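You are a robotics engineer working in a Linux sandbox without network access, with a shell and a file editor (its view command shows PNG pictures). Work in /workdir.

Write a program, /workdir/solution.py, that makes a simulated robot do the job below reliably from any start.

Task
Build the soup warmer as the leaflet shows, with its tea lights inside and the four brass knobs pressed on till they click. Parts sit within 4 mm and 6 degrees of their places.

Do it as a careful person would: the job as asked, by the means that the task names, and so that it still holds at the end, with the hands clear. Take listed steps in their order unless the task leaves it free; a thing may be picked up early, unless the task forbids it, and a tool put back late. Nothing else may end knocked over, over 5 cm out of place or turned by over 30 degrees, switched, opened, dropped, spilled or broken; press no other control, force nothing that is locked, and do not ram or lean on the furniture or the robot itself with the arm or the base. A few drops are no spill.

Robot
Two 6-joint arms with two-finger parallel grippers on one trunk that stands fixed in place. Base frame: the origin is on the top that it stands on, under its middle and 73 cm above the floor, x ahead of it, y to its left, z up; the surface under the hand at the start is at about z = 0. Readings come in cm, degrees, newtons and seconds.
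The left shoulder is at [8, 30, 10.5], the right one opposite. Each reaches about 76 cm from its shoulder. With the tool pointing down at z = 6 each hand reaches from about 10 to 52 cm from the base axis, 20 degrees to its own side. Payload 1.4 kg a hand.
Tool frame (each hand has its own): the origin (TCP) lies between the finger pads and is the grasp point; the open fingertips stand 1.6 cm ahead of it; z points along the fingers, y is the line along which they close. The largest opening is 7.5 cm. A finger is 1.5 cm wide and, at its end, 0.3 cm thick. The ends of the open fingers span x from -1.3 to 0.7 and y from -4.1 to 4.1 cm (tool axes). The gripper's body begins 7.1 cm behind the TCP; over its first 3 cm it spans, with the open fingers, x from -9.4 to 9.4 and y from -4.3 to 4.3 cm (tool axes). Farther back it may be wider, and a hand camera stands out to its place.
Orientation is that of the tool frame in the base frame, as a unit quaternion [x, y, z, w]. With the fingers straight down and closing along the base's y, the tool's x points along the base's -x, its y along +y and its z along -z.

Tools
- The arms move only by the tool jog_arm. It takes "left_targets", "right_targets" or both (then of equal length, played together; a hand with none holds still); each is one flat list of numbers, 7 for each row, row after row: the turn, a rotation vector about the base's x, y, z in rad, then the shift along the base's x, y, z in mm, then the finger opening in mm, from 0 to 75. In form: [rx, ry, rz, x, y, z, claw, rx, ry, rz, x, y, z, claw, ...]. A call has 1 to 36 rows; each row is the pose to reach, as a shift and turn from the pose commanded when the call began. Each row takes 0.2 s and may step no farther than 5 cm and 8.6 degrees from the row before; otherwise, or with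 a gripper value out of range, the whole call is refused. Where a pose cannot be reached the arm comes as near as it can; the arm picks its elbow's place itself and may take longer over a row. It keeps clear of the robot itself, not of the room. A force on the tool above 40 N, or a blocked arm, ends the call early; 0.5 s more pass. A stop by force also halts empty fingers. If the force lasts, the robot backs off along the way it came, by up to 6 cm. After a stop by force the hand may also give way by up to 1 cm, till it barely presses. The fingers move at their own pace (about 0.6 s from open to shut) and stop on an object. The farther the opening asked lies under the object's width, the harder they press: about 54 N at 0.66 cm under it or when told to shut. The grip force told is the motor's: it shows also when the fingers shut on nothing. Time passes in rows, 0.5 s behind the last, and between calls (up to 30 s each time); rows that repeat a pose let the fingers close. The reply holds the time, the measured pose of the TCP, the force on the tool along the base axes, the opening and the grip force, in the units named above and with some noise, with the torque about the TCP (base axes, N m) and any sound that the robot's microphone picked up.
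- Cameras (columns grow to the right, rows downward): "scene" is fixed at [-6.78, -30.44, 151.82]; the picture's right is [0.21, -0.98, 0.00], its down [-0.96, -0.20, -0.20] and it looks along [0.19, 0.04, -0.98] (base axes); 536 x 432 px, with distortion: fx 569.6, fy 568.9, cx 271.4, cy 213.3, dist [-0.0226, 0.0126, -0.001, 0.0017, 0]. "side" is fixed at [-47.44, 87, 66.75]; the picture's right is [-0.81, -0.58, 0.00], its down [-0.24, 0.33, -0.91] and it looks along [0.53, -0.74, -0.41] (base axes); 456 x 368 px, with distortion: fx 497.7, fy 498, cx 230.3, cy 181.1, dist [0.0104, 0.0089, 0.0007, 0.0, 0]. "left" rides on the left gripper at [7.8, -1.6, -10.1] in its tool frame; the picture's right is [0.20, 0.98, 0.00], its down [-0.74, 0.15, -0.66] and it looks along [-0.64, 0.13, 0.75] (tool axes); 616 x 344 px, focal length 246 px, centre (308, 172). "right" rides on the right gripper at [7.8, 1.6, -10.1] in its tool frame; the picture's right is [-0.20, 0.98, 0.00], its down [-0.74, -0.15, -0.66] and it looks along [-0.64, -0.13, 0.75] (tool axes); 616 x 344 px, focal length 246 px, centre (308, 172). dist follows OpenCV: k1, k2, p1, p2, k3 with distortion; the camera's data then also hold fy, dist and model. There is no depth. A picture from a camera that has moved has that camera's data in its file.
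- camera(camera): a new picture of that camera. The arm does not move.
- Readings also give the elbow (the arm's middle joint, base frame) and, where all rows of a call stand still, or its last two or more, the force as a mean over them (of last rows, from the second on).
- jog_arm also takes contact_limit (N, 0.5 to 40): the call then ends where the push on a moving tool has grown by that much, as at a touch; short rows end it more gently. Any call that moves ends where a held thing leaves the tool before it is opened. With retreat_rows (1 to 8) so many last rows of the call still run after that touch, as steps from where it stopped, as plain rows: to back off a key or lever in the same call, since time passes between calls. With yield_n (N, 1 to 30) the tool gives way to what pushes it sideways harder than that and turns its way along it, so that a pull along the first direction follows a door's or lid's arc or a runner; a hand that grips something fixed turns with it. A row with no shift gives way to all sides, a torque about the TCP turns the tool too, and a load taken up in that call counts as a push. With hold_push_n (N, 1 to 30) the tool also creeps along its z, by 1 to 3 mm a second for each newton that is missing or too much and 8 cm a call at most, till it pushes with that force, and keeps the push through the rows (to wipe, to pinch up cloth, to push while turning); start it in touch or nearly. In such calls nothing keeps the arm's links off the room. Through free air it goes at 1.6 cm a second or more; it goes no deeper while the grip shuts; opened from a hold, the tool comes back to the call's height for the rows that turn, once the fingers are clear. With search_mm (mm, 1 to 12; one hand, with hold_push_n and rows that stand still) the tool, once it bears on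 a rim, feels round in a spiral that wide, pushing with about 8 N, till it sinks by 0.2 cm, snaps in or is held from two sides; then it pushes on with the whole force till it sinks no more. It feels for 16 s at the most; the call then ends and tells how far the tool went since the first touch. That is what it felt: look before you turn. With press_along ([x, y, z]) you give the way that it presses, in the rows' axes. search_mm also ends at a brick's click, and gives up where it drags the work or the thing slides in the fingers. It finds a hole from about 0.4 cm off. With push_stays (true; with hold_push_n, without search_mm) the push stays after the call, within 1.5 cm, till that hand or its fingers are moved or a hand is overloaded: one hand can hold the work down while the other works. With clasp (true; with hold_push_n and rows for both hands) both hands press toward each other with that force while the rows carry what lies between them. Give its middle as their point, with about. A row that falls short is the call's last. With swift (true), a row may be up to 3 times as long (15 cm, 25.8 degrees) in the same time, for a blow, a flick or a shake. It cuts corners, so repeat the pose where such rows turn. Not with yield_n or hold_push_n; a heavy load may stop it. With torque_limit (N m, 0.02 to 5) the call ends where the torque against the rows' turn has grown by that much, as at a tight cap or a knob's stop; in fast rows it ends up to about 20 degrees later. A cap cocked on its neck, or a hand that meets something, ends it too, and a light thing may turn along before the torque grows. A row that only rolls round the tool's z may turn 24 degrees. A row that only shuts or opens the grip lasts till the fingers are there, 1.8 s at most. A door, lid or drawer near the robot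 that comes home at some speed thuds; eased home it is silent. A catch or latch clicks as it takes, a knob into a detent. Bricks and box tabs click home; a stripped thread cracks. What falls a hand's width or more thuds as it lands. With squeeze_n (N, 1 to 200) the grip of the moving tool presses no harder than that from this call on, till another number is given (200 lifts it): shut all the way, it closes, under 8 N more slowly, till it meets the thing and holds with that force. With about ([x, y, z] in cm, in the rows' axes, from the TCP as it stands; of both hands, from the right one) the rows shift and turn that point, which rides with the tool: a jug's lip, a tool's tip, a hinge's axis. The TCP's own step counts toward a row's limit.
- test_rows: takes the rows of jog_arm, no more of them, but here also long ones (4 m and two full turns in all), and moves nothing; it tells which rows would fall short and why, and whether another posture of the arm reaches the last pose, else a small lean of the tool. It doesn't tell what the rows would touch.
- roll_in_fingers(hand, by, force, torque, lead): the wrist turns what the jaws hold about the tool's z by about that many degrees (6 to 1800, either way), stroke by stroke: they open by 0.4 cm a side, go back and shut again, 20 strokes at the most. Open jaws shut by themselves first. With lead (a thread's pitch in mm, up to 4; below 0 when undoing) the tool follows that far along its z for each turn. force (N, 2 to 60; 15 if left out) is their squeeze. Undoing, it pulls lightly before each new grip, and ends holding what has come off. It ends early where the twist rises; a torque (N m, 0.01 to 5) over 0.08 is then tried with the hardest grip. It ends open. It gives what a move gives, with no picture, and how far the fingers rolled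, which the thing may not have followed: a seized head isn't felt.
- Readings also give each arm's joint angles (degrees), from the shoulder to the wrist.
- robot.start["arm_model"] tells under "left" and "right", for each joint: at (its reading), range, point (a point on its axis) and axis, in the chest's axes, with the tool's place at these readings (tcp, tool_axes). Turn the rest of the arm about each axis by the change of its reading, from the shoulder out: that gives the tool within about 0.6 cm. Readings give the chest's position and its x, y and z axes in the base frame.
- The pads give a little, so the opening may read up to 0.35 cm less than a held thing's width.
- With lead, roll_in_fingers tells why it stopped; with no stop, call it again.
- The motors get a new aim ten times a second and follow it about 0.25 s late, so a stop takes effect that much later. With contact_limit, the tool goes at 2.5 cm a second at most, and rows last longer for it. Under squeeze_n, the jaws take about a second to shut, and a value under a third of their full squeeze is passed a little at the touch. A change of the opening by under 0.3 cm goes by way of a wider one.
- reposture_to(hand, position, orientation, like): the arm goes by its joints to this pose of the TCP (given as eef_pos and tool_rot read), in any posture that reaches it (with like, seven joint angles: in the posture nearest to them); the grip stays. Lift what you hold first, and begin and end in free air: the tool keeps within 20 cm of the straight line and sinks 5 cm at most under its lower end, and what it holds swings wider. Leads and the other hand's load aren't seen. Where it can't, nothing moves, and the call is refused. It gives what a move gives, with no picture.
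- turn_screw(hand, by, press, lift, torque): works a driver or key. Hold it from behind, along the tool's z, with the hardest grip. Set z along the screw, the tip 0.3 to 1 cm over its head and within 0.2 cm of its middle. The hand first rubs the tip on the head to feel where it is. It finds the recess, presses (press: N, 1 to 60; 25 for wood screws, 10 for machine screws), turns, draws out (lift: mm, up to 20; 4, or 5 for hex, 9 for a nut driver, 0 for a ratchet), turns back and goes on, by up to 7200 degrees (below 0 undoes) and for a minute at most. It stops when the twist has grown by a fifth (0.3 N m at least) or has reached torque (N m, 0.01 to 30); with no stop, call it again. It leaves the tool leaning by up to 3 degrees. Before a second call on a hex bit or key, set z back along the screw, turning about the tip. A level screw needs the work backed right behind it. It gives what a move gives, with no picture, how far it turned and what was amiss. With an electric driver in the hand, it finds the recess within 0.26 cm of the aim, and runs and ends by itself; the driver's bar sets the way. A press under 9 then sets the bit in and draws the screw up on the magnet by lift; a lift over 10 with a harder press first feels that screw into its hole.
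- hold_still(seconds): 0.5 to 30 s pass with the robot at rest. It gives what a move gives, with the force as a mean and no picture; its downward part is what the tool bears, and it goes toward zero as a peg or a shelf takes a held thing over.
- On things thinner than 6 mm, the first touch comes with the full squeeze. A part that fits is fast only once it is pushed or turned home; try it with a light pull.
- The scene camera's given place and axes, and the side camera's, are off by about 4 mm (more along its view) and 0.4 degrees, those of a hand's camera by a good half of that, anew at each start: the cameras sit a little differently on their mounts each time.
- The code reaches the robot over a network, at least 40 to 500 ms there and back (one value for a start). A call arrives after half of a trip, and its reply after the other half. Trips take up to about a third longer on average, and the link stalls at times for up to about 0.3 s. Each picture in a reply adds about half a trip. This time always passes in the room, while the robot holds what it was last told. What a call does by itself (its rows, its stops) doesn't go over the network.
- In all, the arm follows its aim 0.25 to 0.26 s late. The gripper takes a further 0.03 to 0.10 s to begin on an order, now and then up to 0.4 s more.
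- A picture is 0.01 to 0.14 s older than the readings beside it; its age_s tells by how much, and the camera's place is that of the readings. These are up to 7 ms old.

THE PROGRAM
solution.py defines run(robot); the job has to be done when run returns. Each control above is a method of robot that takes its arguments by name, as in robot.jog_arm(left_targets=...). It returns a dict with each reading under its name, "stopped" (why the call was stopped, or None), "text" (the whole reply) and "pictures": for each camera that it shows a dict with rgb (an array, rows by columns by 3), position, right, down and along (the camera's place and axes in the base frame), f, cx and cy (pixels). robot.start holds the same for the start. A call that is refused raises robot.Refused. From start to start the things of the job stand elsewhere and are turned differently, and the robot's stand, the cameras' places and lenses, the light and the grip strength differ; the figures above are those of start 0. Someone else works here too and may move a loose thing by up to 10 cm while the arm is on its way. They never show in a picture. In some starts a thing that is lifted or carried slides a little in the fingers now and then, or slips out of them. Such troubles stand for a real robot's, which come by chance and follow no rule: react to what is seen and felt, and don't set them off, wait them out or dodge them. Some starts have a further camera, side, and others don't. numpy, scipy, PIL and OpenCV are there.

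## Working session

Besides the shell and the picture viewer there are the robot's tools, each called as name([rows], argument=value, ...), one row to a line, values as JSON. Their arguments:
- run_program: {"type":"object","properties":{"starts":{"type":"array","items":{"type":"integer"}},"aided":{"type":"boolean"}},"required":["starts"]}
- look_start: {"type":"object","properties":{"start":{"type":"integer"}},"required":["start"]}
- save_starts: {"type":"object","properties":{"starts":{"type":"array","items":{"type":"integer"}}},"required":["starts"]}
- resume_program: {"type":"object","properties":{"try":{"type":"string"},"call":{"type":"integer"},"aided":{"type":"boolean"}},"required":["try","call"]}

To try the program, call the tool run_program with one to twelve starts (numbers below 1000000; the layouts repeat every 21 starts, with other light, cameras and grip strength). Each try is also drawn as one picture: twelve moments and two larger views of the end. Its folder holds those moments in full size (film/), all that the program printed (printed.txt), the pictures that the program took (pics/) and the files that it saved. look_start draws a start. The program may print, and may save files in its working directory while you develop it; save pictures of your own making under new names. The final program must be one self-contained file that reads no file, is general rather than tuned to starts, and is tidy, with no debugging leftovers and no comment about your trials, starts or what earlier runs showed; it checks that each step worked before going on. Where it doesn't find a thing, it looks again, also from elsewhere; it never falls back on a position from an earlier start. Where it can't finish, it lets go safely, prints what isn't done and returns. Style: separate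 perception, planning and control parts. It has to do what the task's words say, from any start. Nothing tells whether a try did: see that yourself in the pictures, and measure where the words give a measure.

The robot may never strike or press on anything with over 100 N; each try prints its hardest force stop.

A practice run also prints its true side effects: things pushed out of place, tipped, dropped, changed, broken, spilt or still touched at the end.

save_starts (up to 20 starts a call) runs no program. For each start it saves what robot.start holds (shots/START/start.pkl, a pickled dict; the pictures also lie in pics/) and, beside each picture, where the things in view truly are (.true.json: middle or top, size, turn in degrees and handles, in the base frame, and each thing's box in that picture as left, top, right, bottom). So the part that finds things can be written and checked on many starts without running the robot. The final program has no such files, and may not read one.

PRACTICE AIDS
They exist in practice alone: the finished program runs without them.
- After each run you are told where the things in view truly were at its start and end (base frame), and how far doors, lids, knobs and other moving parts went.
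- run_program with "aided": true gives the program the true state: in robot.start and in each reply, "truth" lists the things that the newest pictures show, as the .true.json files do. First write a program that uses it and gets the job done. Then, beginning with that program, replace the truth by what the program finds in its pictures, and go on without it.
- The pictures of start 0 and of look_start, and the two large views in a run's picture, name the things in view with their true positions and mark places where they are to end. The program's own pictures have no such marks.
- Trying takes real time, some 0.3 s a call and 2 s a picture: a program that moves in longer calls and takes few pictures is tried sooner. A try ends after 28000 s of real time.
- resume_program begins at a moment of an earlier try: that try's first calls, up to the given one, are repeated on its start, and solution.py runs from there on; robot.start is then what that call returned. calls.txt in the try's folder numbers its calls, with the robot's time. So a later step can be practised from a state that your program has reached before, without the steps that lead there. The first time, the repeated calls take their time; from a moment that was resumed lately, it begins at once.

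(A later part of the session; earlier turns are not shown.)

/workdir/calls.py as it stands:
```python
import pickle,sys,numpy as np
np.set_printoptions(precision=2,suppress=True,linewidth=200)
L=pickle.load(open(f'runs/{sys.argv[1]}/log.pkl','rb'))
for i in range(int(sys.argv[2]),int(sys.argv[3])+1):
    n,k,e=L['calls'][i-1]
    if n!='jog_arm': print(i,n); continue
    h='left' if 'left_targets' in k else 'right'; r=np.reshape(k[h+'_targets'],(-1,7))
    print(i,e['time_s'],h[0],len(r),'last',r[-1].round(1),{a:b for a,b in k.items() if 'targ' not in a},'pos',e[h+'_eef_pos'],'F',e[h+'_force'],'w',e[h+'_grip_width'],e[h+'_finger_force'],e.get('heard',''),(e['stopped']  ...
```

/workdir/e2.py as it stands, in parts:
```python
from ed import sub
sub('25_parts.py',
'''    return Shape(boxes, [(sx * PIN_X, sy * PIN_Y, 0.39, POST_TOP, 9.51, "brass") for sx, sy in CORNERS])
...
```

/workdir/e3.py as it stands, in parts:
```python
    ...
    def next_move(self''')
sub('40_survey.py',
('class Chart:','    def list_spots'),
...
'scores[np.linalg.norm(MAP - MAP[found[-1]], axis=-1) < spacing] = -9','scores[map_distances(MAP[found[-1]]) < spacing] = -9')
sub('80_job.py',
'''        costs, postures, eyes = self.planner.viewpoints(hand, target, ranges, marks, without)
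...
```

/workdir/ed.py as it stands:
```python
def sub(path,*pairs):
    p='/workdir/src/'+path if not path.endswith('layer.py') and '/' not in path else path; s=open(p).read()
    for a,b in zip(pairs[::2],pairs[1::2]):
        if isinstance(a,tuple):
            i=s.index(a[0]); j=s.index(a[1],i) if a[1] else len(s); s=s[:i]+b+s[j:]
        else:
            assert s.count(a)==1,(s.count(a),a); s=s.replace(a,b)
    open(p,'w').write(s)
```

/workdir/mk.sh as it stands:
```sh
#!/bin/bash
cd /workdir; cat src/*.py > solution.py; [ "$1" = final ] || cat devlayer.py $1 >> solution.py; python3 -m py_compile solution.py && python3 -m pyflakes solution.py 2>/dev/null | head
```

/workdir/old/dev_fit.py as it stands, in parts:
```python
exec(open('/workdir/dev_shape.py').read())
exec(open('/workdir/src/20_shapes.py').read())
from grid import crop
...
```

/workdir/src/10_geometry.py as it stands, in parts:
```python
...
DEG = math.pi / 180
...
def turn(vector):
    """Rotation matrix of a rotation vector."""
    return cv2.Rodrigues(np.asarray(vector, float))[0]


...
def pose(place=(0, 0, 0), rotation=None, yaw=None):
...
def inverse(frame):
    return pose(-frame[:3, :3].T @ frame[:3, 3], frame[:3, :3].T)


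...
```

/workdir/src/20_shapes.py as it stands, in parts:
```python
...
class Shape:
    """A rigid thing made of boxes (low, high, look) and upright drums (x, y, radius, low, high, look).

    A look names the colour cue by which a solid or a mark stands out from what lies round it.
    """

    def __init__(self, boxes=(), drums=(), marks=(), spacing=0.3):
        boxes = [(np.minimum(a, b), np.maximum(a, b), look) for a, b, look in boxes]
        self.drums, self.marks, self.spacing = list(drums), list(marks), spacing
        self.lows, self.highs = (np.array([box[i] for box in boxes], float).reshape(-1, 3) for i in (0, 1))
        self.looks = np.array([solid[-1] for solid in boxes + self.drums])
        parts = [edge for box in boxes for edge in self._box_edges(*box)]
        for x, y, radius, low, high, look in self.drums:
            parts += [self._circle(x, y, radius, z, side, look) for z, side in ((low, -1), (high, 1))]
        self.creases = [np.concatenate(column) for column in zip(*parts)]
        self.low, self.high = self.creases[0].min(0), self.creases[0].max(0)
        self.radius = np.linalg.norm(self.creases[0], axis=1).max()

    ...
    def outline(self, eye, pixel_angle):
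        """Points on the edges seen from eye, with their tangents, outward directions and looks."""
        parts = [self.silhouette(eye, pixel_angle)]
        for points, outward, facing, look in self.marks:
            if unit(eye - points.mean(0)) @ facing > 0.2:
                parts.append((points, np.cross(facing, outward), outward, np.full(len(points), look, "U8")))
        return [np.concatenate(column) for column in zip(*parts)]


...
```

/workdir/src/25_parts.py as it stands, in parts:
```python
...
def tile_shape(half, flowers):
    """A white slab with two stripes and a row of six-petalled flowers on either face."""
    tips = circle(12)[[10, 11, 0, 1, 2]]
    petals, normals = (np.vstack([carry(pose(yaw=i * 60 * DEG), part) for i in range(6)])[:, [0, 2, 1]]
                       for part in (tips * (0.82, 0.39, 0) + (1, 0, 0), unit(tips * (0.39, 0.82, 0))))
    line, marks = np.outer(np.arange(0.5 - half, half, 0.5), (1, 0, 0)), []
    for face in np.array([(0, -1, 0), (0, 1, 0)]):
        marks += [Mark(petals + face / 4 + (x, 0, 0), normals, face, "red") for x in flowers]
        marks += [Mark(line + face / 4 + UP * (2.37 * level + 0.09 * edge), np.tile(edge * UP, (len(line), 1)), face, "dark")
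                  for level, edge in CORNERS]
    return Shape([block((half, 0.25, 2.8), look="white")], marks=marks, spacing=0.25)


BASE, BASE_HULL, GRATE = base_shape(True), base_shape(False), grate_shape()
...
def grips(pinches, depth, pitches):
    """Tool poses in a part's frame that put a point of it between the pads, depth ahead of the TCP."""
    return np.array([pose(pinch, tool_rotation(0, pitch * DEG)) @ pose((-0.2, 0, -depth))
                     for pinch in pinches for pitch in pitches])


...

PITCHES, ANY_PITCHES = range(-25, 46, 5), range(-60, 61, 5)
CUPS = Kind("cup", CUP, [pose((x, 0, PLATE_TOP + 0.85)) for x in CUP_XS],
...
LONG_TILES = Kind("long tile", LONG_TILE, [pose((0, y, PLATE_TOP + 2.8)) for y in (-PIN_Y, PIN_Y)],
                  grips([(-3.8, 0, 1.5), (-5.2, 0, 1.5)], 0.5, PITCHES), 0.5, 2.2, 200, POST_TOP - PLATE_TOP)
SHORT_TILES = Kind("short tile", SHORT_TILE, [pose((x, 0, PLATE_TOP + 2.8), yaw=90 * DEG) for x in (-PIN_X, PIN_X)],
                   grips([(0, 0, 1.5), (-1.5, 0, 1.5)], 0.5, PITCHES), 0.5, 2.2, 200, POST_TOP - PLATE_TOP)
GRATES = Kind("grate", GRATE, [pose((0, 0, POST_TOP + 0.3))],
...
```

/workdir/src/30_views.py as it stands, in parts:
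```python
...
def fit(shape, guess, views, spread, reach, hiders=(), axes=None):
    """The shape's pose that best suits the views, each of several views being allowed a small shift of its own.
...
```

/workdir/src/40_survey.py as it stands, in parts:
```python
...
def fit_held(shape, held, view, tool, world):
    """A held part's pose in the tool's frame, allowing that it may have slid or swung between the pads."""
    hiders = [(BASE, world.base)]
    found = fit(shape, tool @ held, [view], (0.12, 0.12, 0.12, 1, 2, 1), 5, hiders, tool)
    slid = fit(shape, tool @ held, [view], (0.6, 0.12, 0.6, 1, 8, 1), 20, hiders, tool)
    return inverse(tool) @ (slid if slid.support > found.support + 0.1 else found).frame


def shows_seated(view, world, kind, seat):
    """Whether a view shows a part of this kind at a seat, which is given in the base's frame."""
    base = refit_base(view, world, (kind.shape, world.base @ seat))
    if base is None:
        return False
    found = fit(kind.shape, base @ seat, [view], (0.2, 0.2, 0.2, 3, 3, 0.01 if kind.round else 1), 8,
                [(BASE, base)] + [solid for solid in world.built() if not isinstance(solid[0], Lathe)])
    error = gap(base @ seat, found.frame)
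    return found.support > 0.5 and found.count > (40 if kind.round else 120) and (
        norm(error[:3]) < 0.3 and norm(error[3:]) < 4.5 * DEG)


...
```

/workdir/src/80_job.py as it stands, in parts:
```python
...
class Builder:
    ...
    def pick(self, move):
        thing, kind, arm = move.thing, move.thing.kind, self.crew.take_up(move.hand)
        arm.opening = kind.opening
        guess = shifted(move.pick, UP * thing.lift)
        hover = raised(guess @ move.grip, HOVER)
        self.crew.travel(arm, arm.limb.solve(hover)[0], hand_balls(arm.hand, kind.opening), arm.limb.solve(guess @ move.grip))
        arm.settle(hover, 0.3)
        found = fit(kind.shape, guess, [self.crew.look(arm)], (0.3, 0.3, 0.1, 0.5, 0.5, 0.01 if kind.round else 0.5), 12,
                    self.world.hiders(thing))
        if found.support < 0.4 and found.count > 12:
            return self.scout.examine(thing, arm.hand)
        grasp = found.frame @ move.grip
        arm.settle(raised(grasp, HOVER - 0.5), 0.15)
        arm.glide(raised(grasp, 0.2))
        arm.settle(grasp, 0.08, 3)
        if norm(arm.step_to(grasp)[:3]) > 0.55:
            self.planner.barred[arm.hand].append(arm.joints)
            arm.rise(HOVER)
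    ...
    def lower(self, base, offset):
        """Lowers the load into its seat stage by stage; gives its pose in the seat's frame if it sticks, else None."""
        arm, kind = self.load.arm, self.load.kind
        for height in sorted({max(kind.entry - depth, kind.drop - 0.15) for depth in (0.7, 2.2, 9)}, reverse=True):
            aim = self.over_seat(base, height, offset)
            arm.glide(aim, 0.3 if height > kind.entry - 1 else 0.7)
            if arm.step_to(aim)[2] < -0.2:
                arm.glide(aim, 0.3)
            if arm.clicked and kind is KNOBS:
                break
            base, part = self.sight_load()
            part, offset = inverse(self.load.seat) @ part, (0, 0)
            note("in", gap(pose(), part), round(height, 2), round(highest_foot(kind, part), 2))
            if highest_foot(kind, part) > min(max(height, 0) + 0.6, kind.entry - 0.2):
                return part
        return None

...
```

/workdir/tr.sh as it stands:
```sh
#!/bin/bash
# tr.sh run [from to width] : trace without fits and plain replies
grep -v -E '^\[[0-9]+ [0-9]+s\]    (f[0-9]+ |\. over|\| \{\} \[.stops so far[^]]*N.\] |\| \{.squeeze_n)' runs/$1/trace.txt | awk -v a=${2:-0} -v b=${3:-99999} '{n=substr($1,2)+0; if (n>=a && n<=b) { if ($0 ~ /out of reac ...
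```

```bash
cd /workdir && cat > e5.py <<'EOF'
from ed import sub
sub('20_shapes.py','''    A look names the colour cue by which a solid or a mark stands out from what lies round it.
''','''    A look names the colour cue by which a solid or a mark stands out from what lies round it. Marks show
    on faces that are seen at an angle whose sine is over glance.
''','spacing=0.3):\n        boxes','spacing=0.3, glance=0.2):\n        boxes',
'self.drums, self.marks, self.spacing = list(drums), list(marks), spacing','self.drums, self.marks, self.spacing, self.glance = list(drums), list(marks), spacing, glance',
'@ facing > 0.2:','@ facing > self.glance:')
sub('25_parts.py','marks=marks, spacing=0.25)','marks=marks, spacing=0.25, glance=0.08)')
sub('40_survey.py',('    hiders = [(BASE, world.base)]\n    found = fit(shape, tool @ held','def shows_seated'),'''    hiders, pinch = [(BASE, world.base)], tool @ pose((0, 0, 0.4))
    fits = [(0.05, fit(shape, tool @ held, [view], (0.12, 0.05, 0.12, 0.6, 1.5, 0.6), 5, hiders, pinch))]
    for swing in (0,) if isinstance(shape, Lathe) else (0, -8, 8):
        guess = pinch @ pose(rotation=turn([0, swing * DEG, 0])) @ inverse(pinch) @ tool @ held
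        fits.append((-abs(swing) / 100, fit(shape, guess, [view], (0.4, 0.05, 0.5, 0.6, 5, 0.6), 12, hiders, pinch)))
    return inverse(tool) @ max(fits, key=lambda pair: pair[1].count * (pair[0] + pair[1].support - 0.3))[1].frame


''')
sub('80_job.py','found.support < 0.4 and found.count > 12','found.support < 0.35 and found.count > 12',
'min(max(height, 0) + 0.6, kind.entry - 0.2)','min(max(height, 0) + max(0.6, kind.entry / 4), kind.entry - 0.2)')
EOF
python3 e5.py; sed -n '/^def fit_held/,/^def highest/p' src/40_survey.py | head -16; grep -h "slipped\|thud" runs/01[1-8]*/trace.txt | cut -c1-140 | head -20; grep -l "slipped" runs/0*/trace.txt
```

```text
def fit_held(shape, held, view, tool, world):
    """A held part's pose in the tool's frame, allowing that it may have slid or swung between the pads."""
    hiders, pinch = [(BASE, world.base)], tool @ pose((0, 0, 0.4))
    fits = [(0.05, fit(shape, tool @ held, [view], (0.12, 0.05, 0.12, 0.6, 1.5, 0.6), 5, hiders, pinch))]
    for swing in (0,) if isinstance(shape, Lathe) else (0, -8, 8):
        guess = pinch @ pose(rotation=turn([0, swing * DEG, 0])) @ inverse(pinch) @ tool @ held
        fits.append((-abs(swing) / 100, fit(shape, guess, [view], (0.4, 0.05, 0.5, 0.6, 5, 0.6), 12, hiders, pinch)))
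    return inverse(tool) @ max(fits, key=lambda pair: pair[1].count * (pair[0] + pair[1].support - 0.3))[1].frame


def shows_seated(view, world, kind, seat):
    """Whether a view shows a part of this kind at a seat, which is given in the base's frame."""
    base = refit_base(view, world, (kind.shape, world.base @ seat))
    if base is None:
        return False
    found = fit(kind.shape, base @ seat, [view], (0.2, 0.2, 0.2, 3, 3, 0.01 if kind.round else 1), 8,
```

```bash
cd /workdir && ./tr.sh 016_start13 366 381 200; python3 calls.py 016_start13 370 381 | cut -c1-220; ./tr.sh 016_start13 495 510 160
```

```text
[375] seat 0
370 514.9 r 1 last [-0.  -0.   0.  -1.5  0.8 -1.3 22. ] {} pos [44.38, -47.1, 4.94] F [5.8, -2.8, 2.1] w 2.22 0.0  
371 515.7 r 1 last [-0.  -0.   0.   0.6 -0.3  3.7 22. ] {} pos [44.63, -47.22, 5.48] F [-1.2, 0.9, -1.0] w 2.22 0.0  
372 516.5 r 1 last [-0.  -0.   0.  -1.4  0.7  0.8 22. ] {} pos [44.54, -47.15, 5.46] F [1.0, -1.7, -0.5] w 2.22 0.0  
373 517.6 r 1 last [0. 0. 0. 0. 0. 0. 0.] {'squeeze_n': 200} pos [44.45, -47.1, 5.5] F [2.2, -0.9, -0.5] w 0.44 52.3  
374 519.2 r 5 last [ 0.   0.  -0.  -0.4  0.5 40.   0. ] {} pos [44.44, -47.0, 9.14] F [-0.3, 0.4, -3.3] w 0.37 52.5  
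375 camera
376 test_rows
377 523.7 r 14 last [ -0.8  -0.5   1.1  -9.7 -10.1 259.6   0. ] {} pos [43.26, -47.94, 34.28] F [0.0, 1.6, -2.8] w 0.37 52.1  
378 528.0 r 18 last [  -0.4    0.9    1.7  -28.3  226.2 -188.4    0. ] {} pos [40.58, -25.43, 16.86] F [5.9, -0.1, 2.5] w 0.37 52.0  
379 528.8 r 1 last [ -0.1   0.    0.   -1.5   1.1 -14.2   0. ] {} pos [40.38, -25.15, 15.35] F [1.2, -0.2, -0.3] w 0.37 52.3  
380 camera
381 530.0 r 1 last [ -0.    0.   -0.    1.7  -1.8 -14.7   0. ] {} pos [40.47, -25.29, 13.75] F [1.2, 0.0, 1.0] w 0.37 51.9  
[499] seat 0
```

```bash
cd /workdir && cat > e6.py <<'EOF'
from ed import sub
sub('25_parts.py','grips([(-3.8, 0, 1.5), (-5.2, 0, 1.5)], 0.5, PITCHES)','grips(itertools.product((-3.8, -5.2), [0], (0.7, 1.5)), 0.5, PITCHES)',
'grips([(0, 0, 1.5), (-1.5, 0, 1.5)], 0.5, PITCHES)','grips(itertools.product((0, -1.5), [0], (0.7, 1.5)), 0.5, PITCHES)','range(-25, 46, 5)','range(-20, 46, 5)')
EOF
python3 e6.py; ./mk.sh; cat t_plan.py | head -40; (OMP_NUM_THREADS=1 timeout 500 python3 t_plan.py 0 4 | cut -c1-260)
```

```text
exec(open('dev.py').read()); exec(open('devworld.py').read())
from tab import truth
for s in range(int(sys.argv[1]),int(sys.argv[2])):
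    st=pickle.load(open(f'shots/{s}/start.pkl','rb')); limbs={h:Limb(h,Chain(st['arm_model'][h],np.array([0,0,10.5]))) for h in HANDS}
    T=truth(s); T+=[t for t in (truth(s+21) if s<19 else []) if not any(t['name']==o['name'] and norm(np.subtract(t['centre'],o['centre']))<1.5 for o in T)]
    w=true_world(T,limbs); P=Planner(limbs,w); P.choose_rests(); t0=time.time(); out=[str(len(w.loose))]; Q=dict(P.rests)
    def go(h,T,balls,wo=None):
        q=limbs[h].solve(T)[0]; p=P.path(h,Q[h],q,balls,wo); Q[h]=q
        if p is None: out.append('NOPATH')
    for k in BUILD_ORDER:
        out.append('|')
        for n in range(12):
            idx=[i for i in range(len(k.seats)) if (k,i) not in w.seated]; th=[t for t in w.loose if t.kind is k]
            if not idx or not th: break
            m=P.next_move(th,idx); out+=["!"]*(P.daring>0)
            if m:
                pt=lambda T:math.copysign(angle_between(T[:3,2],-UP),-T[2,0])/DEG; t,i=m.thing,m.index
                out.append(f"{m.hand[0]}{pt(m.pick@m.grip):.0f}"+(f">{pt(m.place@m.grip):.0f}({m.place[0,3]:.0f},{m.place[1,3]:.0f},T{tilt_of(m.place)/DEG:.0f})" if i is None else '')+(f"/{m.cost:.1f}" if m.cost>2.3 else ''))
                go(m.hand,raised(m.pick@m.grip,HOVER),hand_balls(m.hand,k.opening))
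                go(m.hand,raised(m.place@m.grip,k.entry+2),np.vstack([hand_balls(m.hand,k.width),held_balls(k.shape,inverse(m.grip))]),t)
                if i is None:
                    t.frame=pointed(m.place,UP if tilt_of(m.place)<.5 else unit(m.place[:3,2]*(1,1,0))); continue
            else: t,i=th[0],idx[0]; out.append(f"X({t.frame[0,3]:.0f},{t.frame[1,3]:.0f},T{tilt_of(t.frame)/DEG:.0f})")
            w.loose.remove(t); w.seated[k,i]=k.seats[i]
    print(s,' '.join(out),f'{time.time()-t0:.0f}s')
0 15 | r-0 r5 r20/2.4 | r10 r-0 l20/2.8 | r-0 r5/2.4 | r10 r10 | r25 | r10 r10 r-30/3.5 r5>5(18,-6,T90)/4.9 l45>-35(12,-9,T10)/4.3 r10 45s
1 15 | l5 l5 l-15/2.9 | l-0 l-0 l5 | l20/2.6 l30/3.8 | l15 l30 | l10 | r-13 l-0 r35/2.9 r40>-40(24,-9,T100)/7.3 r-30>50(21,9,T10)/3.9 l10 34s
2 15 | l-0 l5 l10 | l5 r5 l5 | r5 r15/2.6 | r10 r30/2.6 | l10 | l5 r10 l10 r-11 35s
3 15 | l-0 l5 l-0 | l-0 l5 l10 | l15 l25/2.9 | l15 l25 | l10 | l10 r20 r5>5(21,9,T0) l10 r50>50(21,9,T0)/3.7 l15 35s
```

run_program(starts=[1,3,6,8,9,11,12,14,15,16,18,19], aided=true)

```text
start 1: the program ran to its end; ended at 57 s after 28 calls; force stops 0; side effects: none; picture: runs/019_start1/film.png
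truly, at the start (base frame, cm): warmer base middle [38.4, 20.1, 4.8], turned -90.0 degrees; candle cup middle [5.6, 59.8, 0.9], turned 49.0 degrees; tea light middle [12.4, 46.4, 0.9], turned 116.0 degrees; candle cup middle [14.5, 24.9, 0.9], turned -168.0 degrees; tea light middle [16.9, 67.9, 0.9], turned -2.0 degrees; candle cup middle [20.7, 49.3, 1.8], turned 124.0 degrees; tea light middle [18.7, 17.2, 0.9], turned 103.0 degrees; long flower tile middle [44.2, -10.5, 3.7], turned -90.0 degrees; long flower tile middle [38.8, -10.5, 3.7], turned -90.0 degrees; short flower tile middle [33.0, -3.7, 3.7], turned -90.0 degrees; short flower tile middle [33.0, -17.3, 3.7], turned -90.0 degrees; warmer grate middle [39.0, 50.5, 2.4], turned -90.0 degrees; brass corner knob middle [44.1, 6.5, 0.9], turned -151.0 degrees; brass corner knob middle [57.9, -10.9, 0.9], turned -133.0 degrees; brass corner knob middle [7.9, -0.2, 0.9], turned 60.0 degrees; brass corner knob middle [32.2, -25.5, 1.3], turned 128.0 degrees
truly, at the end (base frame, cm): warmer base middle [38.4, 20.1, 4.8], turned -90.0 degrees; candle cup middle [5.6, 59.8, 0.9], turned 49.0 degrees; tea light middle [12.4, 46.4, 0.9], turned 116.0 degrees; candle cup middle [14.5, 24.9, 0.9], turned -168.0 degrees; tea light middle [16.9, 67.9, 0.9], turned -2.0 degrees; candle cup middle [20.7, 49.3, 1.8], turned 124.0 degrees; tea light middle [18.7, 17.2, 0.9], turned 103.0 degrees; long flower tile middle [44.2, -10.5, 3.7], turned -90.0 degrees; long flower tile middle [38.8, -10.5, 3.7], turned -90.0 degrees; short flower tile middle [33.0, -3.7, 3.7], turned -90.0 degrees; short flower tile middle [33.0, -17.3, 3.7], turned -90.0 degrees; warmer grate middle [39.0, 50.5, 2.4], turned -90.0 degrees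; brass corner knob middle [44.1, 6.5, 0.9], turned -151.0 degrees; brass corner knob middle [57.9, -10.9, 0.9], turned -133.0 degrees; brass corner knob middle [7.9, -0.2, 0.9], turned 60.0 degrees; brass corner knob middle [32.2, -25.5, 1.3], turned 128.0 degrees
  return _methods._mean(a, axis=axis, dtype=dtype,
  ret = ret.dtype.type(ret / rcount)
KeyError: 140518010675824
seated 0 calls 28 time 56.8 cpu 17 |

start 3: the program ran to its end; ended at 53 s after 28 calls; force stops 0; side effects: none; picture: runs/019_start3/film.png
truly, at the start (base frame, cm): warmer base middle [36.7, 21.1, 4.8], turned -74.0 degrees; candle cup middle [12.2, 42.0, 0.9], turned -82.0 degrees; tea light middle [27.0, 50.3, 1.8], turned 1.0 degrees; candle cup middle [20.7, 14.0, 0.9], turned -9.0 degrees; tea light middle [5.6, 48.2, 0.9], turned -160.0 degrees; candle cup middle [19.6, 69.2, 0.9], turned -49.0 degrees; tea light middle [30.4, 70.1, 0.9], turned 73.0 degrees; long flower tile middle [42.5, -9.3, 3.7], turned -91.0 degrees; long flower tile middle [37.1, -9.2, 3.7], turned -91.0 degrees; short flower tile middle [31.5, -2.2, 3.7], turned -91.0 degrees; short flower tile middle [31.1, -15.8, 3.7], turned -91.0 degrees; warmer grate middle [39.0, 50.5, 2.4], turned -90.0 degrees; brass corner knob middle [21.5, -29.8, 0.9], turned 32.0 degrees; brass corner knob middle [58.0, -2.9, 0.9], turned 29.0 degrees; brass corner knob middle [51.4, -10.6, 0.9], turned -86.0 degrees; brass corner knob middle [27.7, -1.9, 1.8], turned 89.0 degrees
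truly, at the end (base frame, cm): warmer base middle [36.7, 21.1, 4.8], turned -74.0 degrees; candle cup middle [12.2, 42.0, 0.9], turned -82.0 degrees; tea light middle [27.0, 50.3, 1.8], turned 1.0 degrees; candle cup middle [20.7, 14.0, 0.9], turned -9.0 degrees; tea light middle [5.6, 48.2, 0.9], turned -160.0 degrees; candle cup middle [19.6, 69.2, 0.9], turned -49.0 degrees; tea light middle [30.4, 70.1, 0.9], turned 73.0 degrees; long flower tile middle [42.5, -9.3, 3.7], turned -91.0 degrees; long flower tile middle [37.1, -9.2, 3.7], turned -91.0 degrees; short flower tile middle [31.5, -2.2, 3.7], turned -91.0 degrees; short flower tile middle [31.1, -15.8, 3.7], turned -91.0 degrees; warmer grate middle [39.0, 50.5, 2.4], turned -90.0 degrees; brass corner knob middle [21.5, -29.8, 0.9], turned 32.0 degrees; brass corner knob middle [58.0, -2.9, 0.9], turned 29.0 degrees; brass corner knob middle [51.4, -10.6, 0.9], turned -86.0 degrees; brass corner knob middle [27.7, -1.9, 1.8], turned 89.0 degrees
  return _methods._mean(a, axis=axis, dtype=dtype,
  ret = ret.dtype.type(ret / rcount)
KeyError: 140266445103728
seated 0 calls 28 time 52.6 cpu 18 |

start 6: the program ran to its end; ended at 59 s after 30 calls; force stops 0; side effects: none; picture: runs/019_start6/film.png
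truly, at the start (base frame, cm): warmer base middle [24.7, -10.5, 4.8], turned -168.0 degrees; candle cup middle [19.7, 41.4, 0.9], turned 160.0 degrees; tea light middle [24.6, 5.3, 1.5], turned 142.0 degrees; candle cup middle [1.0, 12.5, 0.9], turned -68.0 degrees; tea light middle [18.7, 17.1, 1.8], turned -19.0 degrees; candle cup middle [38.1, 41.1, 0.9], turned -151.0 degrees; tea light middle [20.8, 23.2, 1.8], turned 92.0 degrees; long flower tile middle [44.2, -40.5, 3.7], turned -90.0 degrees; long flower tile middle [38.8, -40.5, 3.7], turned -90.0 degrees; short flower tile middle [33.0, -33.7, 3.7], turned -90.0 degrees; short flower tile middle [33.0, -47.3, 3.7], turned -90.0 degrees; warmer grate middle [38.2, 19.8, 2.4], turned -91.0 degrees; brass corner knob middle [20.7, -46.8, 1.8], turned 30.0 degrees; brass corner knob middle [29.1, -28.2, 1.8], turned -30.0 degrees; brass corner knob middle [15.7, -25.4, 0.9], turned -40.0 degrees; brass corner knob middle [19.9, -58.8, 0.9], turned -177.0 degrees
truly, at the end (base frame, cm): warmer base middle [24.7, -10.5, 4.8], turned -168.0 degrees; candle cup middle [19.7, 41.4, 0.9], turned 160.0 degrees; tea light middle [24.6, 5.3, 1.5], turned 142.0 degrees; candle cup middle [1.0, 12.5, 0.9], turned -68.0 degrees; tea light middle [18.7, 17.1, 1.8], turned -19.0 degrees; candle cup middle [38.1, 41.1, 0.9], turned -151.0 degrees; tea light middle [20.8, 23.2, 1.8], turned 92.0 degrees; long flower tile middle [44.2, -40.5, 3.7], turned -90.0 degrees; long flower tile middle [38.8, -40.5, 3.7], turned -90.0 degrees; short flower tile middle [33.0, -33.7, 3.7], turned -90.0 degrees; short flower tile middle [33.0, -47.3, 3.7], turned -90.0 degrees; warmer grate middle [38.2, 19.8, 2.4], turned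 -91.0 degrees; brass corner knob middle [20.7, -46.8, 1.8], turned 30.0 degrees; brass corner knob middle [29.1, -28.2, 1.8], turned -30.0 degrees; brass corner knob middle [15.7, -25.4, 0.9], turned -40.0 degrees; brass corner knob middle [19.9, -58.8, 0.9], turned -177.0 degrees
  return _methods._mean(a, axis=axis, dtype=dtype,
  ret = ret.dtype.type(ret / rcount)
KeyError: 140309016486512
seated 0 calls 30 time 59.0 cpu 17 |

start 8: the program ran to its end; ended at 69 s after 33 calls; force stops 0; side effects: none; picture: runs/019_start8/film.png
truly, at the start (base frame, cm): warmer base middle [34.3, -5.4, 4.8], turned -89.0 degrees; candle cup middle [19.7, 4.9, 0.9], turned -25.0 degrees; tea light middle [-0.3, 11.3, 0.9], turned 89.0 degrees; candle cup middle [19.6, 46.3, 0.9], turned 26.0 degrees; tea light middle [7.4, 10.3, 0.9], turned -64.0 degrees; candle cup middle [22.5, -11.2, 0.9], turned 74.0 degrees; tea light middle [39.1, 9.5, 0.9], turned -1.0 degrees; long flower tile middle [39.2, -35.5, 3.7], turned -90.0 degrees; long flower tile middle [33.8, -35.5, 3.7], turned -90.0 degrees; short flower tile middle [28.0, -28.7, 3.7], turned -90.0 degrees; short flower tile middle [28.0, -42.3, 3.7], turned -90.0 degrees; warmer grate middle [34.0, 25.5, 2.4], turned -90.0 degrees; brass corner knob middle [43.1, -34.4, 1.3], turned 131.0 degrees; brass corner knob middle [14.2, -24.6, 1.8], turned -140.0 degrees; brass corner knob middle [20.0, -52.9, 0.9], turned -24.0 degrees; brass corner knob middle [8.8, -43.3, 1.1], turned -93.0 degrees
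truly, at the end (base frame, cm): warmer base middle [34.3, -5.4, 4.8], turned -89.0 degrees; candle cup middle [19.7, 4.9, 0.9], turned -25.0 degrees; tea light middle [-0.3, 11.3, 0.9], turned 89.0 degrees; candle cup middle [19.6, 46.3, 0.9], turned 26.0 degrees; tea light middle [7.4, 10.3, 0.9], turned -64.0 degrees; candle cup middle [22.5, -11.2, 0.9], turned 74.0 degrees; tea light middle [39.1, 9.5, 0.9], turned -1.0 degrees; long flower tile middle [39.2, -35.5, 3.7], turned -90.0 degrees; long flower tile middle [33.8, -35.5, 3.7], turned -90.0 degrees; short flower tile middle [28.0, -28.7, 3.7], turned -90.0 degrees; short flower tile middle [28.0, -42.3, 3.7], turned -90.0 degrees; warmer grate middle [34.0, 25.5, 2.4], turned -90.0 degrees; brass corner knob middle [43.1, -34.4, 1.3], turned 131.0 degrees; brass corner knob middle [14.2, -24.6, 1.8], turned -140.0 degrees; brass corner knob middle [20.0, -52.9, 0.9], turned -24.0 degrees; brass corner knob middle [8.8, -43.3, 1.1], turned -93.0 degrees
  return _methods._mean(a, axis=axis, dtype=dtype,
  ret = ret.dtype.type(ret / rcount)
KeyError: 139867990286960
seated 0 calls 33 time 68.7 cpu 18 |

start 9: the program ran to its end; ended at 76 s after 33 calls; force stops 0; side effects: none; picture: runs/019_start9/film.png
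truly, at the start (base frame, cm): warmer base middle [33.5, -0.3, 4.8], turned -88.0 degrees; candle cup middle [28.2, 39.5, 1.8], turned -90.0 degrees; tea light middle [21.5, 5.0, 0.9], turned 14.0 degrees; candle cup middle [28.2, 30.5, 1.8], turned -90.0 degrees; tea light middle [17.6, 34.0, 1.4], turned 179.0 degrees; candle cup middle [18.6, -2.6, 0.9], turned -65.0 degrees; tea light middle [17.2, 17.3, 1.3], turned 171.0 degrees; long flower tile middle [44.2, -30.5, 3.7], turned -90.0 degrees; long flower tile middle [38.8, -30.5, 3.7], turned -90.0 degrees; short flower tile middle [33.0, -23.7, 3.7], turned -90.0 degrees; short flower tile middle [33.0, -37.3, 3.7], turned -90.0 degrees; warmer grate middle [39.0, 30.5, 2.4], turned -90.0 degrees; brass corner knob middle [23.6, -13.0, 0.9], turned -70.0 degrees; brass corner knob middle [51.8, -24.6, 0.9], turned 147.0 degrees; brass corner knob middle [12.4, 5.5, 0.9], turned 105.0 degrees; brass corner knob middle [14.1, -24.9, 0.9], turned -70.0 degrees
truly, at the end (base frame, cm): warmer base middle [33.5, -0.3, 4.8], turned -88.0 degrees; candle cup middle [28.2, 39.5, 1.8], turned -90.0 degrees; tea light middle [21.5, 5.0, 0.9], turned 14.0 degrees; candle cup middle [28.2, 30.5, 1.8], turned -90.0 degrees; tea light middle [17.6, 34.0, 1.4], turned 179.0 degrees; candle cup middle [18.6, -2.6, 0.9], turned -65.0 degrees; tea light middle [17.2, 17.3, 1.3], turned 171.0 degrees; long flower tile middle [44.2, -30.5, 3.7], turned -90.0 degrees; long flower tile middle [38.8, -30.5, 3.7], turned -90.0 degrees; short flower tile middle [33.0, -23.7, 3.7], turned -90.0 degrees; short flower tile middle [33.0, -37.3, 3.7], turned -90.0 degrees; warmer grate middle [39.0, 30.5, 2.4], turned -90.0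 degrees; brass corner knob middle [23.6, -13.0, 0.9], turned -70.0 degrees; brass corner knob middle [51.8, -24.6, 0.9], turned 147.0 degrees; brass corner knob middle [12.4, 5.5, 0.9], turned 105.0 degrees; brass corner knob middle [14.1, -24.9, 0.9], turned -70.0 degrees
  return _methods._mean(a, axis=axis, dtype=dtype,
  ret = ret.dtype.type(ret / rcount)
KeyError: 139667481240176
seated 0 calls 33 time 75.5 cpu 17 |

start 11: the program ran to its end; ended at 105 s after 42 calls; force stops 0; side effects: none; picture: runs/019_start11/film.png
truly, at the start (base frame, cm): warmer base middle [30.0, -5.0, 4.8], turned -94.0 degrees; candle cup middle [2.9, 14.1, 0.9], turned 111.0 degrees; tea light middle [42.5, 6.6, 0.9], turned 161.0 degrees; candle cup middle [19.6, 44.8, 1.4], turned 20.0 degrees; tea light middle [20.0, 35.2, 1.8], turned -103.0 degrees; candle cup middle [9.1, -5.2, 0.9], turned 114.0 degrees; tea light middle [18.1, 20.0, 1.6], turned -174.0 degrees; long flower tile middle [44.2, -35.5, 3.7], turned -90.0 degrees; long flower tile middle [38.8, -35.5, 3.7], turned -90.0 degrees; short flower tile middle [33.0, -28.7, 3.7], turned -90.0 degrees; short flower tile middle [33.0, -42.3, 3.7], turned -90.0 degrees; warmer grate middle [38.5, 29.3, 2.4], turned -90.0 degrees; brass corner knob middle [16.8, -4.4, 0.9], turned -166.0 degrees; brass corner knob middle [41.3, -14.9, 0.9], turned 170.0 degrees; brass corner knob middle [14.0, -30.9, 0.9], turned -153.0 degrees; brass corner knob middle [25.2, -49.3, 1.8], turned 83.0 degrees
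truly, at the end (base frame, cm): warmer base middle [30.0, -5.0, 4.8], turned -94.0 degrees; candle cup middle [2.9, 14.1, 0.9], turned 111.0 degrees; tea light middle [42.5, 6.6, 0.9], turned 161.0 degrees; candle cup middle [19.6, 44.8, 1.4], turned 20.0 degrees; tea light middle [20.0, 35.2, 1.8], turned -103.0 degrees; candle cup middle [9.1, -5.2, 0.9], turned 114.0 degrees; tea light middle [18.1, 20.0, 1.6], turned -174.0 degrees; long flower tile middle [44.2, -35.5, 3.7], turned -90.0 degrees; long flower tile middle [38.8, -35.5, 3.7], turned -90.0 degrees; short flower tile middle [33.0, -28.7, 3.7], turned -90.0 degrees; short flower tile middle [33.0, -42.3, 3.7], turned -90.0 degrees; warmer grate middle [38.5, 29.3, 2.4], turned -90.0 degrees; brass corner knob middle [16.8, -4.4, 0.9], turned -166.0 degrees; brass corner knob middle [41.3, -14.9, 0.9], turned 170.0 degrees; brass corner knob middle [14.0, -30.9, 0.9], turned -153.0 degrees; brass corner knob middle [25.2, -49.3, 1.8], turned 83.0 degrees
  return _methods._mean(a, axis=axis, dtype=dtype,
  ret = ret.dtype.type(ret / rcount)
KeyError: 140074467451504
seated 0 calls 42 time 103.9 cpu 29 |

start 12: the program ran to its end; ended at 54 s after 28 calls; force stops 0; side effects: none; picture: runs/019_start12/film.png
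truly, at the start (base frame, cm): warmer base middle [35.1, 17.7, 4.8], turned -93.0 degrees; candle cup middle [29.2, 71.6, 0.9], turned 152.0 degrees; tea light middle [25.1, 40.2, 1.8], turned -64.0 degrees; candle cup middle [13.6, 52.7, 0.9], turned 43.0 degrees; tea light middle [11.9, 43.9, 0.9], turned -104.0 degrees; candle cup middle [17.0, 28.8, 0.9], turned -106.0 degrees; tea light middle [12.2, 14.3, 0.9], turned 134.0 degrees; long flower tile middle [43.9, -10.4, 3.7], turned -89.0 degrees; long flower tile middle [38.5, -10.5, 3.7], turned -89.0 degrees; short flower tile middle [32.6, -3.8, 3.7], turned -89.0 degrees; short flower tile middle [32.8, -17.4, 3.7], turned -89.0 degrees; warmer grate middle [39.0, 50.5, 2.4], turned -90.0 degrees; brass corner knob middle [8.8, -7.0, 0.9], turned 47.0 degrees; brass corner knob middle [13.5, 2.8, 0.9], turned -44.0 degrees; brass corner knob middle [28.5, -14.8, 1.8], turned 29.0 degrees; brass corner knob middle [14.3, -6.8, 0.9], turned 78.0 degrees
truly, at the end (base frame, cm): warmer base middle [35.1, 17.7, 4.8], turned -93.0 degrees; candle cup middle [29.2, 71.6, 0.9], turned 152.0 degrees; tea light middle [25.1, 40.2, 1.8], turned -64.0 degrees; candle cup middle [13.6, 52.7, 0.9], turned 43.0 degrees; tea light middle [11.9, 43.9, 0.9], turned -104.0 degrees; candle cup middle [17.0, 28.8, 0.9], turned -106.0 degrees; tea light middle [12.2, 14.3, 0.9], turned 134.0 degrees; long flower tile middle [43.9, -10.4, 3.7], turned -89.0 degrees; long flower tile middle [38.5, -10.5, 3.7], turned -89.0 degrees; short flower tile middle [32.6, -3.8, 3.7], turned -89.0 degrees; short flower tile middle [32.8, -17.4, 3.7], turned -89.0 degrees; warmer grate middle [39.0, 50.5, 2.4], turned -90.0 degrees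; brass corner knob middle [8.8, -7.0, 0.9], turned 47.0 degrees; brass corner knob middle [13.5, 2.8, 0.9], turned -44.0 degrees; brass corner knob middle [28.5, -14.8, 1.8], turned 29.0 degrees; brass corner knob middle [14.3, -6.8, 0.9], turned 78.0 degrees
  return _methods._mean(a, axis=axis, dtype=dtype,
  ret = ret.dtype.type(ret / rcount)
KeyError: 140532331717232
seated 0 calls 28 time 54.4 cpu 17 |

start 14: the program ran to its end; ended at 57 s after 28 calls; force stops 0; side effects: none; picture: runs/019_start14/film.png
truly, at the start (base frame, cm): warmer base middle [36.1, 22.7, 4.8], turned -92.0 degrees; candle cup middle [27.3, 64.8, 1.7], turned -84.0 degrees; tea light middle [21.5, 63.0, 1.8], turned -90.0 degrees; candle cup middle [28.2, 50.5, 1.8], turned -90.0 degrees; tea light middle [7.1, 48.7, 0.9], turned -43.0 degrees; candle cup middle [24.0, 41.2, 1.8], turned -7.0 degrees; tea light middle [17.0, 24.0, 0.9], turned -82.0 degrees; long flower tile middle [42.9, -9.4, 3.7], turned -92.0 degrees; long flower tile middle [37.5, -9.2, 3.7], turned -92.0 degrees; short flower tile middle [31.9, -2.3, 3.7], turned -92.0 degrees; short flower tile middle [31.5, -15.9, 3.7], turned -92.0 degrees; warmer grate middle [39.0, 50.5, 2.4], turned -90.0 degrees; brass corner knob middle [35.4, 4.2, 1.8], turned 75.0 degrees; brass corner knob middle [22.3, 12.8, 0.9], turned -130.0 degrees; brass corner knob middle [29.6, -24.9, 1.1], turned 1.0 degrees; brass corner knob middle [22.2, -31.1, 0.9], turned -123.0 degrees
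truly, at the end (base frame, cm): warmer base middle [36.1, 22.7, 4.8], turned -92.0 degrees; candle cup middle [27.3, 64.8, 1.7], turned -84.0 degrees; tea light middle [21.5, 63.0, 1.8], turned -90.0 degrees; candle cup middle [28.2, 50.5, 1.8], turned -90.0 degrees; tea light middle [7.1, 48.7, 0.9], turned -43.0 degrees; candle cup middle [24.0, 41.2, 1.8], turned -7.0 degrees; tea light middle [17.0, 24.0, 0.9], turned -82.0 degrees; long flower tile middle [42.9, -9.4, 3.7], turned -92.0 degrees; long flower tile middle [37.5, -9.2, 3.7], turned -92.0 degrees; short flower tile middle [31.9, -2.3, 3.7], turned -92.0 degrees; short flower tile middle [31.5, -15.9, 3.7], turned -92.0 degrees; warmer grate middle [39.0, 50.5, 2.4], turned -90.0 degrees; brass corner knob middle [35.4, 4.2, 1.8], turned 75.0 degrees; brass corner knob middle [22.3, 12.8, 0.9], turned -130.0 degrees; brass corner knob middle [29.6, -24.9, 1.1], turned 1.0 degrees; brass corner knob middle [22.2, -31.1, 0.9], turned -123.0 degrees
  return _methods._mean(a, axis=axis, dtype=dtype,
  ret = ret.dtype.type(ret / rcount)
KeyError: 140196621820528
seated 0 calls 28 time 56.6 cpu 17 |

start 15: the program ran to its end; ended at 76 s after 30 calls; force stops 0; side effects: none; picture: runs/019_start15/film.png
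truly, at the start (base frame, cm): warmer base middle [31.7, 7.9, 4.8], turned -87.0 degrees; candle cup middle [19.1, 44.8, 1.8], turned -163.0 degrees; tea light middle [23.5, 56.5, 0.9], turned 5.0 degrees; candle cup middle [44.1, 19.5, 0.9], turned -82.0 degrees; tea light middle [19.3, 15.9, 0.9], turned -29.0 degrees; candle cup middle [19.4, 26.0, 1.8], turned -100.0 degrees; tea light middle [19.0, 0.7, 0.9], turned 177.0 degrees; long flower tile middle [44.2, -20.5, 3.7], turned -90.0 degrees; long flower tile middle [38.8, -20.5, 3.7], turned -90.0 degrees; short flower tile middle [33.0, -13.7, 3.7], turned -90.0 degrees; short flower tile middle [33.0, -27.3, 3.7], turned -90.0 degrees; warmer grate middle [37.6, 38.8, 2.4], turned -89.0 degrees; brass corner knob middle [11.7, -10.7, 0.9], turned 59.0 degrees; brass corner knob middle [51.6, -18.0, 0.9], turned 114.0 degrees; brass corner knob middle [17.9, -19.1, 1.3], turned -15.0 degrees; brass corner knob middle [45.2, -5.4, 1.3], turned 59.0 degrees
truly, at the end (base frame, cm): warmer base middle [31.7, 7.9, 4.8], turned -87.0 degrees; candle cup middle [19.1, 44.8, 1.8], turned -163.0 degrees; tea light middle [23.5, 56.5, 0.9], turned 5.0 degrees; candle cup middle [44.1, 19.5, 0.9], turned -82.0 degrees; tea light middle [19.3, 15.9, 0.9], turned -29.0 degrees; candle cup middle [19.4, 26.0, 1.8], turned -100.0 degrees; tea light middle [19.0, 0.7, 0.9], turned 177.0 degrees; long flower tile middle [44.2, -20.5, 3.7], turned -90.0 degrees; long flower tile middle [38.8, -20.5, 3.7], turned -90.0 degrees; short flower tile middle [33.0, -13.7, 3.7], turned -90.0 degrees; short flower tile middle [33.0, -27.3, 3.7], turned -90.0 degrees; warmer grate middle [37.6, 38.8, 2.4], turned -89.0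 degrees; brass corner knob middle [11.7, -10.7, 0.9], turned 59.0 degrees; brass corner knob middle [51.6, -18.0, 0.9], turned 114.0 degrees; brass corner knob middle [17.9, -19.1, 1.3], turned -15.0 degrees; brass corner knob middle [45.2, -5.4, 1.3], turned 59.0 degrees
  return _methods._mean(a, axis=axis, dtype=dtype,
  ret = ret.dtype.type(ret / rcount)
KeyError: 140398752801392
seated 0 calls 30 time 75.3 cpu 29 |

start 16: the program ran to its end; ended at 57 s after 28 calls; force stops 0; side effects: none; picture: runs/019_start16/film.png
truly, at the start (base frame, cm): warmer base middle [26.7, 19.9, 4.8], turned -73.0 degrees; candle cup middle [25.4, 53.7, 1.8], turned 93.0 degrees; tea light middle [27.7, 42.5, 1.8], turned -130.0 degrees; candle cup middle [4.3, 46.1, 0.9], turned -108.0 degrees; tea light middle [31.7, 66.1, 1.3], turned 112.0 degrees; candle cup middle [5.9, 63.4, 0.9], turned 93.0 degrees; tea light middle [21.1, 36.8, 1.8], turned 83.0 degrees; long flower tile middle [43.0, -10.5, 3.7], turned -89.0 degrees; long flower tile middle [37.6, -10.6, 3.7], turned -89.0 degrees; short flower tile middle [31.7, -3.9, 3.7], turned -89.0 degrees; short flower tile middle [32.0, -17.5, 3.7], turned -89.0 degrees; warmer grate middle [39.0, 50.5, 2.4], turned -90.0 degrees; brass corner knob middle [11.6, 16.8, 0.9], turned -91.0 degrees; brass corner knob middle [45.0, 21.2, 0.9], turned 56.0 degrees; brass corner knob middle [9.3, 5.8, 0.9], turned -26.0 degrees; brass corner knob middle [28.3, -9.5, 1.8], turned 95.0 degrees
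truly, at the end (base frame, cm): warmer base middle [26.7, 19.9, 4.8], turned -73.0 degrees; candle cup middle [25.4, 53.7, 1.8], turned 93.0 degrees; tea light middle [27.7, 42.5, 1.8], turned -130.0 degrees; candle cup middle [4.3, 46.1, 0.9], turned -108.0 degrees; tea light middle [31.7, 66.1, 1.3], turned 112.0 degrees; candle cup middle [5.9, 63.4, 0.9], turned 93.0 degrees; tea light middle [21.1, 36.8, 1.8], turned 83.0 degrees; long flower tile middle [43.0, -10.5, 3.7], turned -89.0 degrees; long flower tile middle [37.6, -10.6, 3.7], turned -89.0 degrees; short flower tile middle [31.7, -3.9, 3.7], turned -89.0 degrees; short flower tile middle [32.0, -17.5, 3.7], turned -89.0 degrees; warmer grate middle [39.0, 50.5, 2.4], turned -90.0 degrees; brass corner knob middle [11.6, 16.8, 0.9], turned -91.0 degrees; brass corner knob middle [45.0, 21.2, 0.9], turned 56.0 degrees; brass corner knob middle [9.3, 5.8, 0.9], turned -26.0 degrees; brass corner knob middle [28.3, -9.5, 1.8], turned 95.0 degrees
  return _methods._mean(a, axis=axis, dtype=dtype,
  ret = ret.dtype.type(ret / rcount)
KeyError: 140459277918832
seated 0 calls 28 time 56.7 cpu 17 |

start 18: the program ran to its end; ended at 24 s after 8 calls; force stops 0; side effects: none; picture: runs/019_start18/film.png
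truly, at the start (base frame, cm): warmer base middle [30.0, 13.7, 4.8], turned 174.0 degrees; candle cup middle [39.9, 31.4, 0.9], turned 16.0 degrees; tea light middle [23.4, 54.6, 1.8], turned -116.0 degrees; candle cup middle [5.5, 52.6, 0.9], turned 84.0 degrees; tea light middle [20.8, 44.2, 1.8], turned -176.0 degrees; candle cup middle [15.3, 33.1, 0.9], turned 154.0 degrees; tea light middle [14.5, 44.9, 0.9], turned 46.0 degrees; long flower tile middle [44.2, -10.5, 3.7], turned -90.0 degrees; long flower tile middle [38.8, -10.5, 3.7], turned -90.0 degrees; short flower tile middle [33.0, -3.7, 3.7], turned -90.0 degrees; short flower tile middle [33.0, -17.3, 3.7], turned -90.0 degrees; warmer grate middle [39.0, 50.5, 2.4], turned -90.0 degrees; brass corner knob middle [8.9, 3.1, 0.9], turned -68.0 degrees; brass corner knob middle [20.6, 26.5, 0.9], turned 126.0 degrees; brass corner knob middle [20.5, -21.9, 1.8], turned 60.0 degrees; brass corner knob middle [26.5, -7.2, 1.8], turned 102.0 degrees
truly, at the end (base frame, cm): warmer base middle [30.0, 13.7, 4.8], turned 174.0 degrees; candle cup middle [39.9, 31.4, 0.9], turned 16.0 degrees; tea light middle [23.4, 54.6, 1.8], turned -116.0 degrees; candle cup middle [5.5, 52.6, 0.9], turned 84.0 degrees; tea light middle [20.8, 44.2, 1.8], turned -176.0 degrees; candle cup middle [15.3, 33.1, 0.9], turned 154.0 degrees; tea light middle [14.5, 44.9, 0.9], turned 46.0 degrees; long flower tile middle [44.2, -10.5, 3.7], turned -90.0 degrees; long flower tile middle [38.8, -10.5, 3.7], turned -90.0 degrees; short flower tile middle [33.0, -3.7, 3.7], turned -90.0 degrees; short flower tile middle [33.0, -17.3, 3.7], turned -90.0 degrees; warmer grate middle [39.0, 50.5, 2.4], turned -90.0 degrees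; brass corner knob middle [8.9, 3.1, 0.9], turned -68.0 degrees; brass corner knob middle [20.6, 26.5, 0.9], turned 126.0 degrees; brass corner knob middle [20.5, -21.9, 1.8], turned 60.0 degrees; brass corner knob middle [26.5, -7.2, 1.8], turned 102.0 degrees
Not done, because the right arm stopped in row 7 (right hand): the arm was blocked (forearm on something outside); the commanded pose is now the measured one. Still to be fitted: 3 x cup, 3 x tea light, 2 x long tile, 2 x short tile, 1 x grate, 4 x knob.
seated 0 calls 8 time 24.0 cpu 11 | 8 the right arm stopped in row 7 (right hand): the arm was blo

start 19: the program ran to its end; ended at 81 s after 31 calls; force stops 0; side effects: none; picture: runs/019_start19/film.png
truly, at the start (base frame, cm): warmer base middle [35.7, 1.3, 4.8], turned 74.0 degrees; candle cup middle [34.0, 49.7, 0.9], turned 39.0 degrees; tea light middle [13.1, 46.3, 0.9], turned -155.0 degrees; candle cup middle [17.9, -2.8, 0.9], turned -106.0 degrees; tea light middle [11.6, 13.6, 0.9], turned -163.0 degrees; candle cup middle [20.4, 5.7, 0.9], turned 50.0 degrees; tea light middle [21.5, 17.9, 1.8], turned -93.0 degrees; long flower tile middle [43.0, -29.9, 3.7], turned -92.0 degrees; long flower tile middle [37.6, -29.8, 3.7], turned -92.0 degrees; short flower tile middle [32.0, -22.8, 3.7], turned -92.0 degrees; short flower tile middle [31.6, -36.4, 3.7], turned -92.0 degrees; warmer grate middle [39.0, 30.5, 2.4], turned -90.0 degrees; brass corner knob middle [22.8, -32.4, 1.8], turned -56.0 degrees; brass corner knob middle [15.8, -8.9, 0.9], turned -44.0 degrees; brass corner knob middle [5.9, -45.4, 0.9], turned -89.0 degrees; brass corner knob middle [27.3, -36.0, 1.8], turned -128.0 degrees
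truly, at the end (base frame, cm): warmer base middle [35.7, 1.3, 4.8], turned 74.0 degrees; candle cup middle [34.0, 49.7, 0.9], turned 39.0 degrees; tea light middle [13.1, 46.3, 0.9], turned -155.0 degrees; candle cup middle [17.9, -2.8, 0.9], turned -106.0 degrees; tea light middle [11.6, 13.6, 0.9], turned -163.0 degrees; candle cup middle [20.4, 5.7, 0.9], turned 50.0 degrees; tea light middle [21.5, 17.9, 1.8], turned -93.0 degrees; long flower tile middle [43.0, -29.9, 3.7], turned -92.0 degrees; long flower tile middle [37.6, -29.8, 3.7], turned -92.0 degrees; short flower tile middle [32.0, -22.8, 3.7], turned -92.0 degrees; short flower tile middle [31.6, -36.4, 3.7], turned -92.0 degrees; warmer grate middle [39.0, 30.5, 2.4], turned -90.0 degrees; brass corner knob middle [22.8, -32.4, 1.8], turned -56.0 degrees; brass corner knob middle [15.8, -8.9, 0.9], turned -44.0 degrees; brass corner knob middle [5.9, -45.4, 0.9], turned -89.0 degrees; brass corner knob middle [27.3, -36.0, 1.8], turned -128.0 degrees
  return _methods._mean(a, axis=axis, dtype=dtype,
  ret = ret.dtype.type(ret / rcount)
KeyError: 139939941474928
seated 0 calls 31 time 80.8 cpu 30 |
```

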